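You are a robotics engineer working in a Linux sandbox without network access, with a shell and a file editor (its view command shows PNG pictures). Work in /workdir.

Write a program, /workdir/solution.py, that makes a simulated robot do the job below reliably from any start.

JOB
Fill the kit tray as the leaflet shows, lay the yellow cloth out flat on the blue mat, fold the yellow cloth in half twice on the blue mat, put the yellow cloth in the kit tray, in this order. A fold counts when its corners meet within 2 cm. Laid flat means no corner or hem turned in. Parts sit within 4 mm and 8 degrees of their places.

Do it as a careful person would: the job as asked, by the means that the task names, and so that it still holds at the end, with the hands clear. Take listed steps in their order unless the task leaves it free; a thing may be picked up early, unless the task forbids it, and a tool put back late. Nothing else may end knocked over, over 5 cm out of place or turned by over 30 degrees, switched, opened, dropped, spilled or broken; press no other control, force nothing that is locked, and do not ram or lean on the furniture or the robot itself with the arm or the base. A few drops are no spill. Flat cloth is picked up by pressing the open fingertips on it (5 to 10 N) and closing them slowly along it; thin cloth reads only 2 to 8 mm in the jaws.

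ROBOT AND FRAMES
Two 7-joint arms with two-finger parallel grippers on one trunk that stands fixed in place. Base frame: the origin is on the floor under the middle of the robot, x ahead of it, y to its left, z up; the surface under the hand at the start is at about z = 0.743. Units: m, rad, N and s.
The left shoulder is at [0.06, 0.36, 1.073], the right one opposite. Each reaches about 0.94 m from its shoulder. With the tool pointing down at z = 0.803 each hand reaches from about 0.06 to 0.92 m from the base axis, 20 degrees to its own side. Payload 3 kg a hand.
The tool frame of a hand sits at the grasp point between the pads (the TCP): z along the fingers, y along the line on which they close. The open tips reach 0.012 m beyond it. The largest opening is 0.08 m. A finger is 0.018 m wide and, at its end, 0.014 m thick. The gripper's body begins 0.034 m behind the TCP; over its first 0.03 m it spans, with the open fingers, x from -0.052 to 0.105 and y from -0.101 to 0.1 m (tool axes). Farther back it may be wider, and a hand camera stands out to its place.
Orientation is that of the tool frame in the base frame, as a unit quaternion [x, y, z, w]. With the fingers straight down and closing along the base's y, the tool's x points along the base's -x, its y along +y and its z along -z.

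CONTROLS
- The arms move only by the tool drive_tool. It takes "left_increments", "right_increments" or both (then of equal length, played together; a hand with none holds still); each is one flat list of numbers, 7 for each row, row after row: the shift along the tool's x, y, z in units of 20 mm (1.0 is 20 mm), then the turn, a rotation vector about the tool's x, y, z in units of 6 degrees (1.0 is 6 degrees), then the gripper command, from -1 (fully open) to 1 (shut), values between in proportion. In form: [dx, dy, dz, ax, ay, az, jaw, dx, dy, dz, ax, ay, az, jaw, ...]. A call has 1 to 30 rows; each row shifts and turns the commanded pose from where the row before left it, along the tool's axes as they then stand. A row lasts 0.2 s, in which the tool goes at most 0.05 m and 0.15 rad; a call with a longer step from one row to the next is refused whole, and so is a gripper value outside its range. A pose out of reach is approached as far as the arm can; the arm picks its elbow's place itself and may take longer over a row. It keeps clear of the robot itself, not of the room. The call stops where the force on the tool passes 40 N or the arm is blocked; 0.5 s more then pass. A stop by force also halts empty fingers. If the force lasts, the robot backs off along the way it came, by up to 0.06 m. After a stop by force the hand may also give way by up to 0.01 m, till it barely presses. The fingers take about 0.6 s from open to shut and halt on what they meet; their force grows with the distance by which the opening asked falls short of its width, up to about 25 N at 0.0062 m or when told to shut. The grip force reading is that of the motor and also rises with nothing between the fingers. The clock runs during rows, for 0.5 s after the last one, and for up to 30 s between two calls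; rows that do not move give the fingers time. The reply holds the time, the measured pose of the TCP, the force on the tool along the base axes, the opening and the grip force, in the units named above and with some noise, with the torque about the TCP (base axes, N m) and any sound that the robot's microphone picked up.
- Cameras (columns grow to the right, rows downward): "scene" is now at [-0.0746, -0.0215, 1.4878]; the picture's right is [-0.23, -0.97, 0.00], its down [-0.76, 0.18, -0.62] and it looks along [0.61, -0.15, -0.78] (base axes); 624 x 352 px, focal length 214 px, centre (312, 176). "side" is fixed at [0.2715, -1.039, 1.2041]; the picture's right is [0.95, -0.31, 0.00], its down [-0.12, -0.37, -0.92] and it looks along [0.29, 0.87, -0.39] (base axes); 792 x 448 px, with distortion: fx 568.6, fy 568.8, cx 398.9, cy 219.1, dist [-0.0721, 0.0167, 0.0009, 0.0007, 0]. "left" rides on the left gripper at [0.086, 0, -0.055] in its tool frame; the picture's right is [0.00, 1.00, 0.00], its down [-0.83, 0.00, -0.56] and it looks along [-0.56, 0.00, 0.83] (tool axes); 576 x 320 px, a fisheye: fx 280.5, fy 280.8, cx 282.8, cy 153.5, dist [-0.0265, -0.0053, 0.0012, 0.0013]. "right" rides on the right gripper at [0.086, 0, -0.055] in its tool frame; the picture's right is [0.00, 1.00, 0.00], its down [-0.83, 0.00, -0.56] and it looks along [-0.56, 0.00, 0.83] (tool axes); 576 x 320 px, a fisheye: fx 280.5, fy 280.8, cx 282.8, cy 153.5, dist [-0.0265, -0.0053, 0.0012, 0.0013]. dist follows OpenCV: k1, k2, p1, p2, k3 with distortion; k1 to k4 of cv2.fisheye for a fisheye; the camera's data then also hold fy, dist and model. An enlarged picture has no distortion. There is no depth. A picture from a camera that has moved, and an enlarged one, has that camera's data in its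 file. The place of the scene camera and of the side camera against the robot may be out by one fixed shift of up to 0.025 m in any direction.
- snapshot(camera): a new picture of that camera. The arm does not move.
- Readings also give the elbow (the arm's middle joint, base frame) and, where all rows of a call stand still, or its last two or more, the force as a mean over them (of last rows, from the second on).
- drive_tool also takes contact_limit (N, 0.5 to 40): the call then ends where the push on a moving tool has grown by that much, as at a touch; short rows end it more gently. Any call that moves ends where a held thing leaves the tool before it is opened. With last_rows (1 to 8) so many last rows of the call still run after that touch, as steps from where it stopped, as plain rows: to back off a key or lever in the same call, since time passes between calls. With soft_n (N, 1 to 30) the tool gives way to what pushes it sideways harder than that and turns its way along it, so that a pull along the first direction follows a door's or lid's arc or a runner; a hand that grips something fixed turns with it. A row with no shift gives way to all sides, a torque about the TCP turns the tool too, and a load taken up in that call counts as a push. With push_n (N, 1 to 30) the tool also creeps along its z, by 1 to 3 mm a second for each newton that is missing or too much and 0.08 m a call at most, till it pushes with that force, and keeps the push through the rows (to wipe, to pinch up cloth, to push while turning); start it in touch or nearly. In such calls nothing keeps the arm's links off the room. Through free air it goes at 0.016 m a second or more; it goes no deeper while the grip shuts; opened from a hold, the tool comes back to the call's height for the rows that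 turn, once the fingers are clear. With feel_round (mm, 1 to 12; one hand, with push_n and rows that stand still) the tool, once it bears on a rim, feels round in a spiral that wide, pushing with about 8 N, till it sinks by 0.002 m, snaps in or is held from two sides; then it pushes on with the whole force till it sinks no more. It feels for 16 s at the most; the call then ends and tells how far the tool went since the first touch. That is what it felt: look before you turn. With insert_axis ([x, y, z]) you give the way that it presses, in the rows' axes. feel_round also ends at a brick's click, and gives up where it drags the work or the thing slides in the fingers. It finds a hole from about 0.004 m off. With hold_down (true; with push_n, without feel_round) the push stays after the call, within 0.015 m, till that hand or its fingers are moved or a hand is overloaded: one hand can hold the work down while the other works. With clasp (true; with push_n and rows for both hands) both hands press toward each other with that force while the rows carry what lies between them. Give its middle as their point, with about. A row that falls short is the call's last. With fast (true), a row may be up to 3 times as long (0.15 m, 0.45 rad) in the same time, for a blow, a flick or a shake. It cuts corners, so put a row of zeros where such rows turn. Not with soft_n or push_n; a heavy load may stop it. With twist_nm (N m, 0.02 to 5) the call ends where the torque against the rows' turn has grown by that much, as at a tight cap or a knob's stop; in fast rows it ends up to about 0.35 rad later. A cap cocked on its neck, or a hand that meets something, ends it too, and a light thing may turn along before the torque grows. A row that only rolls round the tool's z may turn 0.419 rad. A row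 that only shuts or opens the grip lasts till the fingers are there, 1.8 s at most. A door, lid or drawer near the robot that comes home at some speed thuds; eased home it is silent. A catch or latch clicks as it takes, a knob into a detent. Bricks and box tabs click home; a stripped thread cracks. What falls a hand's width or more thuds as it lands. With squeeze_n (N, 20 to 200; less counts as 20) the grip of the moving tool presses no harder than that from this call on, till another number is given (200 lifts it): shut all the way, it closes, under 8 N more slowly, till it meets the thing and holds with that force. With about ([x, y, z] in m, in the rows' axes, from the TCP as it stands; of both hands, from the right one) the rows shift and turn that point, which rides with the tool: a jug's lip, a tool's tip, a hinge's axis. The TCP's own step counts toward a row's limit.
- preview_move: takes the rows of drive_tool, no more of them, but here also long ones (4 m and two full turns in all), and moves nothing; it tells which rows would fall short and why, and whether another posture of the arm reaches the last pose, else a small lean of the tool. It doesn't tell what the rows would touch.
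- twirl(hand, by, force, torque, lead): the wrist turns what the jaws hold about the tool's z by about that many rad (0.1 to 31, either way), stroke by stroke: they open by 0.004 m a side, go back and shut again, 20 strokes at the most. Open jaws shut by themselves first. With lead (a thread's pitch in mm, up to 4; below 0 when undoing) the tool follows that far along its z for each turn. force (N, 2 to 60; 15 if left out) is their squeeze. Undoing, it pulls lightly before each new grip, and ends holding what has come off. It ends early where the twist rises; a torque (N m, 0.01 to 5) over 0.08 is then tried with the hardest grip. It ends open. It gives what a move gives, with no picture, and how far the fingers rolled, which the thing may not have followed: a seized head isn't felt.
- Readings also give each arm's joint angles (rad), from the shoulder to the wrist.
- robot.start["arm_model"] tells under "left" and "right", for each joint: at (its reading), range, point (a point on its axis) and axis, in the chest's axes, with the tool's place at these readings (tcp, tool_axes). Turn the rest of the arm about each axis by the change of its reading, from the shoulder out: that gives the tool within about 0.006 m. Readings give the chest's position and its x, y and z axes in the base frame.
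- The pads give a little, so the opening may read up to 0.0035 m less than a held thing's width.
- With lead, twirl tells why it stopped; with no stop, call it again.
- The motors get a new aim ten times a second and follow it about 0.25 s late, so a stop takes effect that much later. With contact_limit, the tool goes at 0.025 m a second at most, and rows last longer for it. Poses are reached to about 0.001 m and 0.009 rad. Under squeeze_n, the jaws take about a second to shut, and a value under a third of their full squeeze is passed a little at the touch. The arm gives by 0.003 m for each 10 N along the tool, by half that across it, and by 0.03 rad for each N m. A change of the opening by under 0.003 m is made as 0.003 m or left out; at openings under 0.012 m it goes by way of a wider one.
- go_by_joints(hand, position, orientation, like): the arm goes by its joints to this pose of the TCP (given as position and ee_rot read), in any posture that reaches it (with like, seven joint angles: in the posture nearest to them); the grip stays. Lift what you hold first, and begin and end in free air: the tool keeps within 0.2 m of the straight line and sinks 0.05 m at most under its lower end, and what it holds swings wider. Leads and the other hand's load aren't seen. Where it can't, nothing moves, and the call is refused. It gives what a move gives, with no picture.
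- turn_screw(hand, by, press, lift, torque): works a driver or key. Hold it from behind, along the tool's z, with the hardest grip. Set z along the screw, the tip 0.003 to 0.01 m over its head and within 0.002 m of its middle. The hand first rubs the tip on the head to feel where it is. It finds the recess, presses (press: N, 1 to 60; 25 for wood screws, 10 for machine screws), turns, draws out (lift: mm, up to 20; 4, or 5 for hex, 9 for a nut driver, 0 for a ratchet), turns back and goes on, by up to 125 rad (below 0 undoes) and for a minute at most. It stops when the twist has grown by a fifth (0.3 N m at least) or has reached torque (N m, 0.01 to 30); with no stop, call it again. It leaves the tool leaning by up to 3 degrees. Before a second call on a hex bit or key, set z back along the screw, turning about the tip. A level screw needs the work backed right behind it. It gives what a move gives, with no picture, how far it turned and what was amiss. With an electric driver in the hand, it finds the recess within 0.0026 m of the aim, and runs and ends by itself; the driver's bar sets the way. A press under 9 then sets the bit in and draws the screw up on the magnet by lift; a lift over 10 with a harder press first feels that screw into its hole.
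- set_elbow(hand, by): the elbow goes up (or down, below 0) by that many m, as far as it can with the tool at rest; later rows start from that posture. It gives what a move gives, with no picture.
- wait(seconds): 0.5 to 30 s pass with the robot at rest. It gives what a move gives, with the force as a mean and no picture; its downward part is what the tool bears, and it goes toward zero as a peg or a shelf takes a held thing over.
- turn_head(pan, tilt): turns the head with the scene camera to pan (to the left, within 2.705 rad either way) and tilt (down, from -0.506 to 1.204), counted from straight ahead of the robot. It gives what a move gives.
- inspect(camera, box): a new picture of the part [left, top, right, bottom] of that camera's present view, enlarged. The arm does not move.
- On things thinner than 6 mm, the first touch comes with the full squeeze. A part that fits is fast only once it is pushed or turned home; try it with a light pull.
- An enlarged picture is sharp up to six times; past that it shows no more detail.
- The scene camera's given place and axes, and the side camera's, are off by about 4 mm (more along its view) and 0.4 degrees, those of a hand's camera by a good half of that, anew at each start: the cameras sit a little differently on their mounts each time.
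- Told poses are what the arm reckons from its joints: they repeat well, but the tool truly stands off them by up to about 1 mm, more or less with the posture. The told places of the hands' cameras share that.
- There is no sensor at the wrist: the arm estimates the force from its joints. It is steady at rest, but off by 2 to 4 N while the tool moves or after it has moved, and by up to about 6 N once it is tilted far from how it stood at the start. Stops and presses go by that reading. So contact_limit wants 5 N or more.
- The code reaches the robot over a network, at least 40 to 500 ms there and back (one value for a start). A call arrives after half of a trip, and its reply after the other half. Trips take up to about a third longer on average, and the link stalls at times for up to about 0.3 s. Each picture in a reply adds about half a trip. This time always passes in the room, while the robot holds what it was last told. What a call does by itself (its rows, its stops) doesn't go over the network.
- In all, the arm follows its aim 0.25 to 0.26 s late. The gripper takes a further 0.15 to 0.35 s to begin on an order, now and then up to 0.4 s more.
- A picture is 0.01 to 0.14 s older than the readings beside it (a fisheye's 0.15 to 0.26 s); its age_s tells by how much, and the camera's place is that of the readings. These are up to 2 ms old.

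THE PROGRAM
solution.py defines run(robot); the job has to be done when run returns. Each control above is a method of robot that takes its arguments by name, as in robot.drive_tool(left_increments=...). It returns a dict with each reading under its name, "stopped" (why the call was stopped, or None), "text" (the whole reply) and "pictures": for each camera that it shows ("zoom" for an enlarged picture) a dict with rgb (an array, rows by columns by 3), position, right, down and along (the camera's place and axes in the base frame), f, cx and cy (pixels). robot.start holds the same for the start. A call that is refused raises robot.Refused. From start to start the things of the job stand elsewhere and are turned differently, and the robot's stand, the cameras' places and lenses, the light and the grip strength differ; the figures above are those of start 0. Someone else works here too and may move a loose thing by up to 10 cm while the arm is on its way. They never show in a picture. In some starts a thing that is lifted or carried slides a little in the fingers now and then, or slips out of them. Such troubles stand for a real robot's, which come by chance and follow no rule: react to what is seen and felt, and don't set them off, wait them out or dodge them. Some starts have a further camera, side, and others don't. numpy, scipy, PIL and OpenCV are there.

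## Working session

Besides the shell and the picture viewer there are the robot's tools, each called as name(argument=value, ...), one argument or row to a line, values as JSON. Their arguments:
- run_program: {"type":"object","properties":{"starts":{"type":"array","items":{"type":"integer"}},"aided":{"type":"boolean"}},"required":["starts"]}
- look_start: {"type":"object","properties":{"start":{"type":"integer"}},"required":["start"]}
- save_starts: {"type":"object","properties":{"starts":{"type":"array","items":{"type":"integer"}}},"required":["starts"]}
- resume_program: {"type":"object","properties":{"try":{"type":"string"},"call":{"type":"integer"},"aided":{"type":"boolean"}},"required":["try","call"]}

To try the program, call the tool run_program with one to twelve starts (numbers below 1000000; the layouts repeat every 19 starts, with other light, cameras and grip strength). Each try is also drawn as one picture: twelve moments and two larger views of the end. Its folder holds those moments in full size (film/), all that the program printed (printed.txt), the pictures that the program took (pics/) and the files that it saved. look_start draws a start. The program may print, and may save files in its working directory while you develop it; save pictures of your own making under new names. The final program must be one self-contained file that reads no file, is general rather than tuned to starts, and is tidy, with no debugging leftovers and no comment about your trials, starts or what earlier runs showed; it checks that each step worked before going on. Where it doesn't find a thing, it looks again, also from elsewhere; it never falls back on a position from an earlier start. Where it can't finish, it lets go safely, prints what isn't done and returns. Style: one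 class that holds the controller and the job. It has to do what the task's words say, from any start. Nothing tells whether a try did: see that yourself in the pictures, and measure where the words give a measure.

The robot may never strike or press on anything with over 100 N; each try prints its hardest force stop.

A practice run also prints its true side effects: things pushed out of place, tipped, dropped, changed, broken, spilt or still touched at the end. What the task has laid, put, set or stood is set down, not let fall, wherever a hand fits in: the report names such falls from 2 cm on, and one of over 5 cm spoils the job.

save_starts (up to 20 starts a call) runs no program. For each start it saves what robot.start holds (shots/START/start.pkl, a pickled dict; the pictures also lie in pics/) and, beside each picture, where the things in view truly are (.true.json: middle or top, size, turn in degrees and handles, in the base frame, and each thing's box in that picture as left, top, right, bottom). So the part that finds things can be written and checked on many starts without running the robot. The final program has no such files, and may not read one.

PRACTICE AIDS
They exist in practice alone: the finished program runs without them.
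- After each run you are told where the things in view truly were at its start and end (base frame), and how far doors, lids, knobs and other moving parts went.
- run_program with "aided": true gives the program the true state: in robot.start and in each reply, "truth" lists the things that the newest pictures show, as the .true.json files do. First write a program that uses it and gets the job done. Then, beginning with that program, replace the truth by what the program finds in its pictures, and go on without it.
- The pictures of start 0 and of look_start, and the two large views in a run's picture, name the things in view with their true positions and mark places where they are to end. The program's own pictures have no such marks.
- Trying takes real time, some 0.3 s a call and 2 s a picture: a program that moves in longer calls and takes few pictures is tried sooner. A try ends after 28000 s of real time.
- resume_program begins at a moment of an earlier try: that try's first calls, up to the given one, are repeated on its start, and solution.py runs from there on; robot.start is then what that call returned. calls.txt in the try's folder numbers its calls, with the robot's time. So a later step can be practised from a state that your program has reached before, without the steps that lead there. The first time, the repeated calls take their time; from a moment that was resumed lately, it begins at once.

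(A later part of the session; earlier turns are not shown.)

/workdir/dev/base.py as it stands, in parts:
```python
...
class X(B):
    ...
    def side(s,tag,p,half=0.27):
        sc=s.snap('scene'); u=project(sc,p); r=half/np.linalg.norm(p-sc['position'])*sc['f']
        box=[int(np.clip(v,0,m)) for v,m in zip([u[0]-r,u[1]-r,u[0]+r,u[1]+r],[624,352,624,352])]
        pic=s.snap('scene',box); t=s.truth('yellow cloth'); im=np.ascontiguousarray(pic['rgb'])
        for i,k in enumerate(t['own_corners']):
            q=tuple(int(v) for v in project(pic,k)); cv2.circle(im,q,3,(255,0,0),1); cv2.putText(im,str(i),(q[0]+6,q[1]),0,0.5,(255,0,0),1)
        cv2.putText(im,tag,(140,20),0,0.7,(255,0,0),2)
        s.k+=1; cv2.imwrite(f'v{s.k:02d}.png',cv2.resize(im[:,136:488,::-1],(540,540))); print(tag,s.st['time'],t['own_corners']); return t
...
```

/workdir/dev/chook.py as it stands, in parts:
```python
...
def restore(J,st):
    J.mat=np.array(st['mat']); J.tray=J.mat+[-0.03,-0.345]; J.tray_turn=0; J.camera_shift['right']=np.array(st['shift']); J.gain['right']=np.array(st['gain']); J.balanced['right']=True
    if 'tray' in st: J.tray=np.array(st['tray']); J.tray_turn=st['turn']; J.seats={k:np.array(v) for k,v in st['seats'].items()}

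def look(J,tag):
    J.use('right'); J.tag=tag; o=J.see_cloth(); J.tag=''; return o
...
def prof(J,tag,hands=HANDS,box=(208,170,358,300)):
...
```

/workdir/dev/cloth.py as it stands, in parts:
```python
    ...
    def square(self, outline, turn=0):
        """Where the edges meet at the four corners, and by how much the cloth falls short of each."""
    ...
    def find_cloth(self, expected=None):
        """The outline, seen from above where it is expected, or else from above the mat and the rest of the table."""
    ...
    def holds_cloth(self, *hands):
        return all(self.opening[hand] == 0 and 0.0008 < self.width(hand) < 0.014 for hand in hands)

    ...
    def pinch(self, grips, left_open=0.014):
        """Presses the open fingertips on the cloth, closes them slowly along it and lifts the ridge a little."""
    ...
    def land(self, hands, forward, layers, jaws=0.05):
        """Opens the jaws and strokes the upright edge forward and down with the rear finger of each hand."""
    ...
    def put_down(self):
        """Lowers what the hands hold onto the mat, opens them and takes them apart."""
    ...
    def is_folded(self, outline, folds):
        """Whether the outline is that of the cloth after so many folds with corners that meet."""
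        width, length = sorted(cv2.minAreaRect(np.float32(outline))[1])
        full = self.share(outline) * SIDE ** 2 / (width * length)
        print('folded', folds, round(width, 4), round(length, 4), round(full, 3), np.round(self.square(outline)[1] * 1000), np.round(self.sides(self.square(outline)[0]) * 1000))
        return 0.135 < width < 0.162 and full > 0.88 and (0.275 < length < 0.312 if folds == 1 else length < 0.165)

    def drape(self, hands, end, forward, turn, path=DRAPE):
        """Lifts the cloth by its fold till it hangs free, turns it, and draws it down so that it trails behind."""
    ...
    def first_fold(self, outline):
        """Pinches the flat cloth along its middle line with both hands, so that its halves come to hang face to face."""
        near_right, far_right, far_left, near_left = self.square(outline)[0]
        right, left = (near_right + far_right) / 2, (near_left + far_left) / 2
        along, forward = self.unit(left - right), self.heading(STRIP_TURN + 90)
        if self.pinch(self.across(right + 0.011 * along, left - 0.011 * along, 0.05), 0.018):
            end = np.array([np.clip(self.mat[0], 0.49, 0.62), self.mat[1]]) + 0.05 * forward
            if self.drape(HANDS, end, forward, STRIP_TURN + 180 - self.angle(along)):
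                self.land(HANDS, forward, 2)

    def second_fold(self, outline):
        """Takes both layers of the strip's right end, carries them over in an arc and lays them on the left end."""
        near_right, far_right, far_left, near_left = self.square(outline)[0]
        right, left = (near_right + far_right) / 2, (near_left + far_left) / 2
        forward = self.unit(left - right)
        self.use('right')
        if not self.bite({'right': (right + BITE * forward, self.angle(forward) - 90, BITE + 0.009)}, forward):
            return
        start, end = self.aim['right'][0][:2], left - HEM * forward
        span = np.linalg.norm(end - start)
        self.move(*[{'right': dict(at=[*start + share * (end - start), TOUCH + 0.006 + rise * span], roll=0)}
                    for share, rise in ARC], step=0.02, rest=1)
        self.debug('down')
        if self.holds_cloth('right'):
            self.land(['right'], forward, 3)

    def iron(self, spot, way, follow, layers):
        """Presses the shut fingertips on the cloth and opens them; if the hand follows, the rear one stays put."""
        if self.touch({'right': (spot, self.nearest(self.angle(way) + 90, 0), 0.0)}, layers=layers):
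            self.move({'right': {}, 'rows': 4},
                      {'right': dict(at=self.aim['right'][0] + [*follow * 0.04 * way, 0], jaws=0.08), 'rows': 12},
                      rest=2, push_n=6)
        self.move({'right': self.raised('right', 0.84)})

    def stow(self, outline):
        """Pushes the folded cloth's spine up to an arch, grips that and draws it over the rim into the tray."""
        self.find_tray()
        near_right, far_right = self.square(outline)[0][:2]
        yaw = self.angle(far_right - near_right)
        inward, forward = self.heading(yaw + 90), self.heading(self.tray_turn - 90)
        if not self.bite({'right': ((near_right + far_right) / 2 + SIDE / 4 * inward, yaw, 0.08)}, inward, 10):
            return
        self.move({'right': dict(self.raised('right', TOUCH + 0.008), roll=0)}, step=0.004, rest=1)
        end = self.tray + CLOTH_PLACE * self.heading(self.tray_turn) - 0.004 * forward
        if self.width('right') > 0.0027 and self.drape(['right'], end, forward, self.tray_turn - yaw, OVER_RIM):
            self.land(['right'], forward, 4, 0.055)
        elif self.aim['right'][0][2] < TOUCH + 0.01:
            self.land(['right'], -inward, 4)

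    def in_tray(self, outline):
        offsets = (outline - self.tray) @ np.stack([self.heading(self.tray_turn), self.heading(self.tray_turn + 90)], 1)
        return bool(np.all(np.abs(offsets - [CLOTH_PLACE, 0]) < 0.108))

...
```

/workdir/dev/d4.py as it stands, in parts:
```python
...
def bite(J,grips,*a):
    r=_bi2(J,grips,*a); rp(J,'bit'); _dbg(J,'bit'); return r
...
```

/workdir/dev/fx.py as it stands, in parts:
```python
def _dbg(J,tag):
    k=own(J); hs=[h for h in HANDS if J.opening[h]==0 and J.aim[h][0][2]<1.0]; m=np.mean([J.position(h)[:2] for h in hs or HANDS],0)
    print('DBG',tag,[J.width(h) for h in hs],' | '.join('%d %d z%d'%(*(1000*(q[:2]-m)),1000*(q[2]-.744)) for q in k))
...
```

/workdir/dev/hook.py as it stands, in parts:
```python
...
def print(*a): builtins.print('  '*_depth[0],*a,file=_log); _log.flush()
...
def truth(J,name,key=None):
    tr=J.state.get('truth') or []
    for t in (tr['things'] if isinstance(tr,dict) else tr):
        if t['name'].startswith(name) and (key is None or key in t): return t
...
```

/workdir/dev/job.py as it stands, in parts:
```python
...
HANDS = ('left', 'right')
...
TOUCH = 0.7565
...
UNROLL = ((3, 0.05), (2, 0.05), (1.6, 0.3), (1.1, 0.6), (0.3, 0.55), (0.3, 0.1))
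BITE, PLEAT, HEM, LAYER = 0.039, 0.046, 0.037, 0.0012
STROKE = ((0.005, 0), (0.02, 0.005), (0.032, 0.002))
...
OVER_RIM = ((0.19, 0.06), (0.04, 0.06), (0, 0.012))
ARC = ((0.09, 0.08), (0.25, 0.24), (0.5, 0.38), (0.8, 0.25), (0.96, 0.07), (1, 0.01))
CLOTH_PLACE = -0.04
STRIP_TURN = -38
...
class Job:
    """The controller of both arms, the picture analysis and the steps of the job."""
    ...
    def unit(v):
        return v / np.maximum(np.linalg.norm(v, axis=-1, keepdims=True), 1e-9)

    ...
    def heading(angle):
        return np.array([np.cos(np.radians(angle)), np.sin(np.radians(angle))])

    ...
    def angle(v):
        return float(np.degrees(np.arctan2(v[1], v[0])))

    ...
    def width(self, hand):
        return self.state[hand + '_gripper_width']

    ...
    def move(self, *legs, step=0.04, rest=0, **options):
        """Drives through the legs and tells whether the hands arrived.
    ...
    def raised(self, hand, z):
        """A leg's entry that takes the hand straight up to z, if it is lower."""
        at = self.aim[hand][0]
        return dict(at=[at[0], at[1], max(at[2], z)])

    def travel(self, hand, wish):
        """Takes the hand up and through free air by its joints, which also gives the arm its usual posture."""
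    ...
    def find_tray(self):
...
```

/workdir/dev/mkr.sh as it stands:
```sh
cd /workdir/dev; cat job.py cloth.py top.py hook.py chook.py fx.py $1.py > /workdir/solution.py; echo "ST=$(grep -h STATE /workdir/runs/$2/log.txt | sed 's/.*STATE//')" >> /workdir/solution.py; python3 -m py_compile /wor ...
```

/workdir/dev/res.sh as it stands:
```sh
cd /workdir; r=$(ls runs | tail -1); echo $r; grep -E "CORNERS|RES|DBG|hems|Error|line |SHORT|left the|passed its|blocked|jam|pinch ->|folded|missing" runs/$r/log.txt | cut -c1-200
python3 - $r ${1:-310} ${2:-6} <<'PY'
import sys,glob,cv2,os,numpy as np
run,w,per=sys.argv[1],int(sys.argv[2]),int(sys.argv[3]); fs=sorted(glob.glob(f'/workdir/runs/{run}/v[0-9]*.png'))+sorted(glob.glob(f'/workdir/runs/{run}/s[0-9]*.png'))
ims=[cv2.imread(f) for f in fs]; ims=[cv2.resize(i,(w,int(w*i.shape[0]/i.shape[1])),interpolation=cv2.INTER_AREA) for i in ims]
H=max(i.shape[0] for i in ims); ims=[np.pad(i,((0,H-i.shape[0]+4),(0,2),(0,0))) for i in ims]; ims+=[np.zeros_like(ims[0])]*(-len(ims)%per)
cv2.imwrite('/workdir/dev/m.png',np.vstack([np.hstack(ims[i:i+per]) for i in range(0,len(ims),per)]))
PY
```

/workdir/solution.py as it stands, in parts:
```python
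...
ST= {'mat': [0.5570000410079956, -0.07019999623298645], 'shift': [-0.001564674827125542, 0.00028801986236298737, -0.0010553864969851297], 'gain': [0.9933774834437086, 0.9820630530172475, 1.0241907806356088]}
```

View /workdir/dev/m.png

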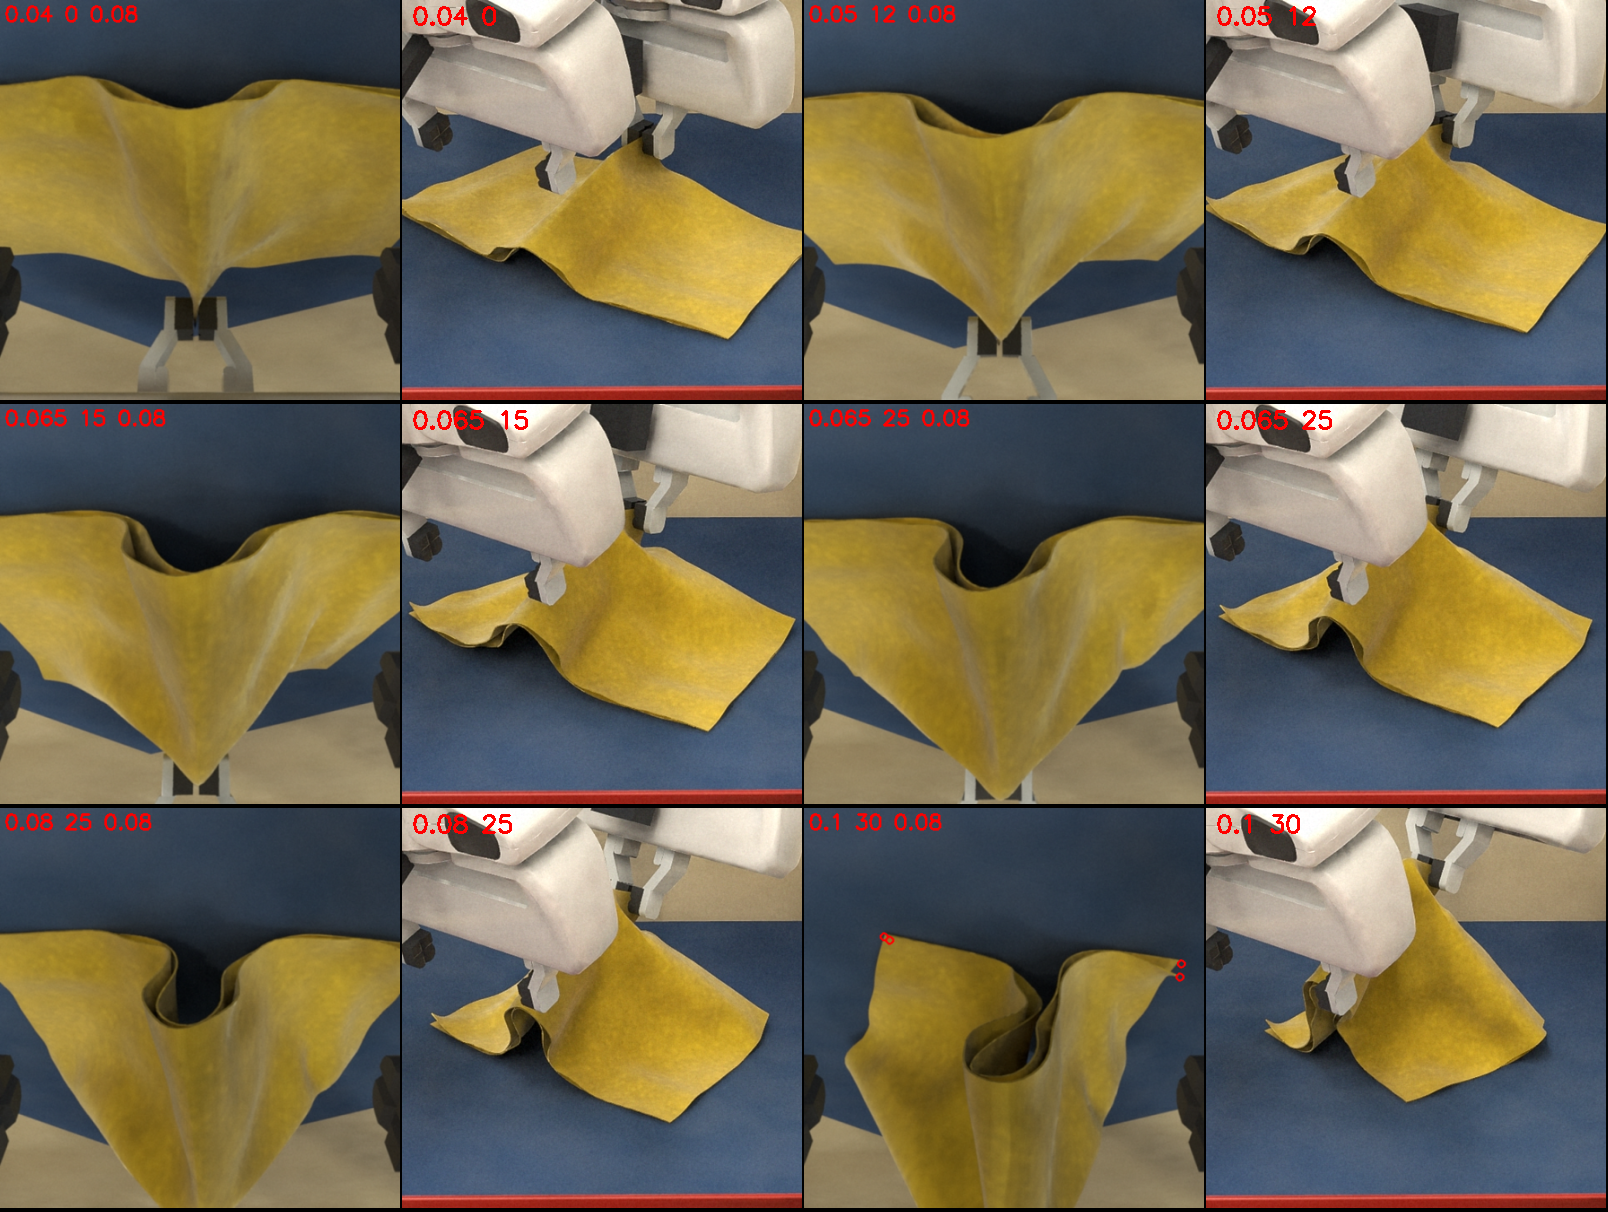

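```bash
cd /workdir/dev; python3 - <<'E'
s=open('cloth.py').read()
a=s.index('    def second_fold(self'); b=s.index('    def in_tray(self')
new='''    def second_fold(self, outline):
        """Does the same across the strip. A pinch takes both layers only at the closed side, so the left hand
        lifts that till they stand as one arch, and the right hand takes the arch at the open side."""
        near_right, far_right, far_left, near_left = self.square(outline, STRIP_TURN)[0]
        forward = self.unit(far_right + far_left - near_right - near_left)
        direction = self.angle(forward) + 90
        along = self.heading(direction)
        spot = (near_left + far_left) / 2 - EDGE * along

        def place(back, rise, **more):
            return dict(at=[*spot - back * along, TOUCH + rise], **more)

        self.travel('right', place(0.24, 0.17, yaw=direction, pitch=15, jaws=0.08))
        if not (self.pinch({'left': (spot, direction - 180, 0.05)}, 0.018) and self.move(
                {'left': place(0.012, 0.073, pitch=25), 'right': place(0.16, 0.1, yaw=direction, pitch=15, roll=0)},
                {'right': place(0.135, 0.07)}, {'right': place(0.125, 0.018)}, step=0.02, rest=1)):
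            return
        self.debug('in')
        self.move({'right': dict(jaws=0.0), 'rows': 8}, rest=3)
        self.debug('shut')
        self.move({'left': place(0.012, 0.11, pitch=0), 'right': place(0.133, 0.102, pitch=0)}, step=0.02)
        end = np.array([np.clip(self.mat[0] + 0.03, 0.53, 0.62), max(self.mat[1], -0.14)])
        if self.holds_cloth(*HANDS) and self.drape(HANDS, end, forward, 0):
            self.land(HANDS, forward, 4)

    def stow(self, outline):
        """Takes the folded cloth by its closed edge and draws it over the rim into the tray."""
        self.find_tray()
        far_right, far_left = self.square(outline, STRIP_TURN)[0][1:3]
        yaw = self.angle(far_left - far_right)
        inward, forward = self.heading(yaw + 90), self.heading(self.tray_turn - 90)
        if not self.bite({'right': ((far_right + far_left) / 2 + BITE * inward, yaw, BITE + 0.011)}, inward, 8):
            return
        self.move({'right': dict(self.raised('right', TOUCH + 0.008), roll=0)}, step=0.004)
        end = self.tray + CLOTH_PLACE * self.heading(self.tray_turn) + 0.034 * forward
        if self.drape(['right'], end, forward, self.tray_turn - yaw, OVER_RIM):
            self.move({'right': dict(jaws=0.05)}, {'right': dict(at=[*end + 0.02 * forward, TOUCH + 0.008])}, step=0.005)
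            self.move({'right': self.raised('right', 0.85)}, step=0.02)

'''
s=s[:a]+new+s[b:]
s=s.replace('0.011 * along','EDGE * along')
open('cloth.py','w').write(s)
j=open('job.py').read(); j=j.replace("BITE, PLEAT, HEM, LAYER = 0.039, 0.046, 0.037, 0.0012","BITE, PLEAT, EDGE, LAYER = 0.039, 0.046, 0.011, 0.0012").replace("ARC = ((0.09, 0.08), (0.25, 0.24), (0.5, 0.38), (0.8, 0.25), (0.96, 0.07), (1, 0.01))\n",""); open('job.py','w').write(j)
E
cat > y.py <<'E'
def stage(J,tag,n,o=None):
    J.put_down(); o=look(J,tag) if n<3 else J.find_cloth(J.tray+[CLOTH_PLACE,0]); J.is_folded(o,n); print('RES',tag,'top',truth(J,'yellow cloth')['top_z'],'c',J.ncall); return o
def rp(J,tag,box=(183,90,383,290)): prof(J,f"{tag} {J.width('right')}",['right'],box)
def dbg(J,tag):
    _dbg(J,tag); rp(J,tag)
CLOSEUPS=False
E
cp y.py d4.py; cat >> d4.py <<'E'
Job.debug=dbg
def dev(J):
    restore(J,ST); o=look(J,'f1'); J.second_fold(o); o=stage(J,'f2',2); J.stow(o); o=stage(J,'tray',3)
E
sh mkr.sh d4 104_start51
```

```text
(no output)
```

resume_program(
  try="111_start51",
  call=137,
  aided=true,
)

```text
start 51: the program ran to its end; ended at 425 s after 49 calls; force stops 0; side effects: none; picture: runs/115_start51/film.png
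truly, at the start (base frame, m): green service fuse middle [0.515, 0.286, 0.765], turned -145.0 degrees; red service fuse middle [0.492, 0.34, 0.765], turned 35.0 degrees; blue service fuse middle [0.385, 0.276, 0.765], turned 121.0 degrees; yellow service fuse middle [0.453, 0.168, 0.765], turned 53.0 degrees; purple tape roll middle [0.441, 0.429, 0.749], turned -129.0 degrees; yellow cloth middle [0.649, 0.293, 0.757], its own corners [[0.666, 0.39, 0.741], [0.646, 0.3, 0.741], [0.603, 0.157, 0.741], [0.578, 0.321, 0.742]], 26% lying open; blue mat top [0.56, -0.07, 0.743], turned -90.0 degrees; kit tray top [0.49, -0.415, 0.744], turned -90.0 degrees
truly, at the end (base frame, m): green service fuse middle [0.558, 0.608, 0.765], turned 135.0 degrees; red service fuse middle [0.502, 0.61, 0.765], turned -20.0 degrees; blue service fuse middle [0.439, 0.609, 0.765], turned 46.0 degrees; yellow service fuse middle [0.381, 0.609, 0.765], turned -16.0 degrees; purple tape roll middle [0.627, 0.608, 0.749], turned 131.0 degrees; yellow cloth middle [0.484, -0.395, 0.75], its own corners [[0.413, -0.32, 0.745], [0.446, -0.327, 0.768], [0.449, -0.305, 0.75], [0.455, -0.317, 0.747]], 26% lying open; blue mat top [0.56, -0.07, 0.743], turned -90.0 degrees; kit tray top [0.49, -0.415, 0.744], turned -90.0 degrees; kit tray middle [0.53, -0.415, 0.76], turned -90.0 degrees
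```

```bash
cd /workdir; sh dev/res.sh 320 5
```

```text
115_start51
 pinch -> True [0.0025]
 DBG in [0.0025] 30 -145 z0 | -142 -9 z10 | -144 -6 z0 | 28 -142 z0
 DBG shut [0.0025, 0.003] 49 -96 z0 | -97 18 z11 | -102 24 z0 | 49 -93 z0
 DBG up [0.0025, 0.003] -49 -80 z74 | -52 -60 z72 | -20 -49 z57 | -21 -56 z61
 DBG down [0.0025, 0.003] -108 -36 z10 | -112 -13 z14 | -120 -2 z6 | -93 14 z1
 folded 2 0.1533 0.1617 0.854 [11. -7.  2.  6.] [149. 110. 149. 160.]
 RES f2 F [53] c 30
 CORNERS 2 0 -29 z0 | 2 -3 z12 | -11 10 z5 | 8 23 z1
 RES f2 top 0.769 c 30
 ~ 35 {'push_n': 8} stopped in row 18 (right hand): the held thing left the tool; the commanded r[0.6166, -0.0705, 0.7577] F[0.5, -0.2, 0.4] w0.013
 pinch -> True [0.004]
 DBG up [0.0032] -71 103 z0 | -36 103 z15 | -28 121 z4 | -20 104 z1
 DBG down [0.0035] -74 127 z1 | -41 121 z25 | -38 143 z6 | -31 131 z3
 folded 3 0.1565 0.1711 0.809 [ 2.  2.  7. 18.] [133. 145. 172. 151.]
 RES f3 F [42] c 49
 CORNERS 3 -27 -2 z1 | 5 -9 z24 | 8 12 z6 | 14 0 z3
 RES tray top 0.773 c 49
```

View /workdir/dev/m.png

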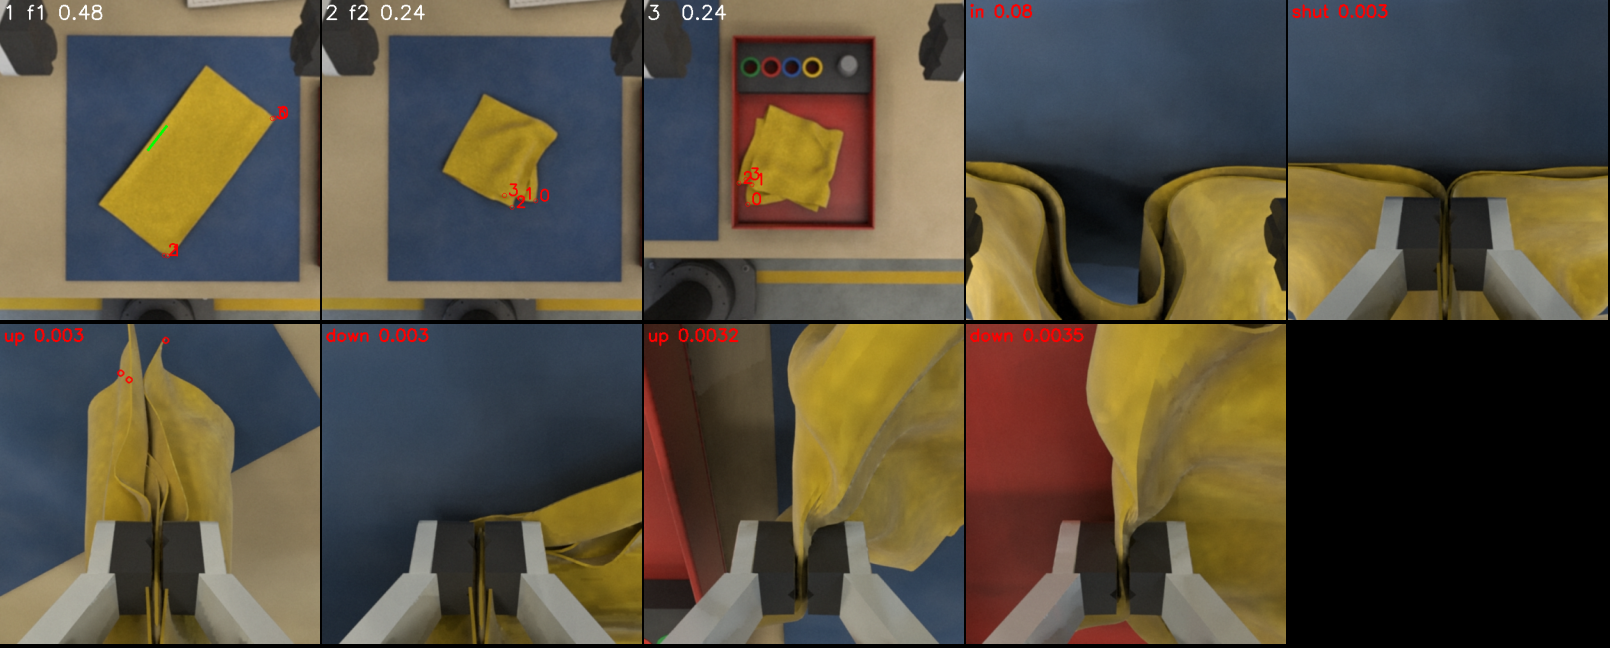

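```bash
cd /workdir/dev; python3 - <<'E'
s=open('cloth.py').read()
a=s.index("        self.travel('right', place(0.24"); b=s.index("        end = np.array([np.clip(self.mat[0] + 0.03")
new='''        self.travel('right', place(0.24, 0.17, yaw=direction, pitch=15, jaws=0.044))
        if not (self.pinch({'left': (spot, direction - 180, 0.05)}, 0.018) and self.move(
                {'left': place(0.005, 0.048, pitch=12), 'right': place(0.15, 0.07, yaw=direction, pitch=15, roll=0)},
                {'right': place(0.122, 0.035)}, dict({'right': place(0.122, 0.0045)}, step=0.008), step=0.02, rest=1)):
            return
        self.debug('in')
        self.move({'right': dict(jaws=0.0), 'rows': 8}, rest=3)
        self.debug('shut')
        self.move({'left': place(0.005, 0.08, pitch=0), 'right': place(0.13, 0.078, pitch=0)}, step=0.015)
'''
open('cloth.py','w').write(s[:a]+new+s[b:])
E
cp y.py d4.py; cat >> d4.py <<'E'
Job.debug=dbg
def dev(J):
    restore(J,ST); o=look(J,'f1'); J.second_fold(o); o=stage(J,'f2',2)
E
sh mkr.sh d4 104_start51
```

```text
(no output)
```

resume_program(
  try="111_start51",
  call=137,
  aided=true,
)

```text
start 51: the program ran to its end; ended at 398 s after 31 calls; force stops 0; side effects: none; picture: runs/116_start51/film.png
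truly, at the start (base frame, m): green service fuse middle [0.515, 0.286, 0.765], turned -145.0 degrees; red service fuse middle [0.492, 0.34, 0.765], turned 35.0 degrees; blue service fuse middle [0.385, 0.276, 0.765], turned 121.0 degrees; yellow service fuse middle [0.453, 0.168, 0.765], turned 53.0 degrees; purple tape roll middle [0.441, 0.429, 0.749], turned -129.0 degrees; yellow cloth middle [0.649, 0.293, 0.757], its own corners [[0.666, 0.39, 0.741], [0.646, 0.3, 0.741], [0.603, 0.157, 0.741], [0.578, 0.321, 0.742]], 26% lying open; blue mat top [0.56, -0.07, 0.743], turned -90.0 degrees; kit tray top [0.49, -0.415, 0.744], turned -90.0 degrees
truly, at the end (base frame, m): green service fuse middle [0.558, 0.608, 0.765], turned 135.0 degrees; red service fuse middle [0.502, 0.61, 0.765], turned -20.0 degrees; blue service fuse middle [0.439, 0.609, 0.765], turned 46.0 degrees; yellow service fuse middle [0.381, 0.609, 0.765], turned -16.0 degrees; purple tape roll middle [0.627, 0.608, 0.749], turned 131.0 degrees; yellow cloth middle [0.56, -0.064, 0.746], its own corners [[0.47, -0.102, 0.744], [0.476, -0.103, 0.757], [0.464, -0.095, 0.745], [0.47, -0.096, 0.744]], 27% lying open; blue mat top [0.56, -0.07, 0.743], turned -90.0 degrees; kit tray top [0.49, -0.415, 0.744], turned -90.0 degrees
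```

```bash
cd /workdir; sh dev/res.sh 400 3
```

```text
116_start51
 pinch -> True [0.0025]
 DBG in [0.0025] 37 -166 z0 | -165 -5 z11 | -167 -1 z0 | 36 -163 z0
 DBG shut [0.0025, 0.0035] 57 -116 z1 | -119 11 z10 | -125 21 z0 | 57 -114 z0
 DBG up [0.0025, 0.0035] -30 -74 z50 | -77 -41 z71 | -53 -55 z47 | -55 -60 z51
 DBG down [0.0025, 0.004] -135 -11 z0 | -128 -14 z12 | -142 -3 z0 | -135 -4 z0
 folded 2 0.1487 0.1523 0.965 [6. 4. 1. 4.] [154. 142. 148. 149.]
 RES f2 T [14] c 31
 CORNERS 2 0 -2 z0 | 6 -3 z13 | -5 4 z1 | 0 3 z0
 RES f2 top 0.758 c 31
```

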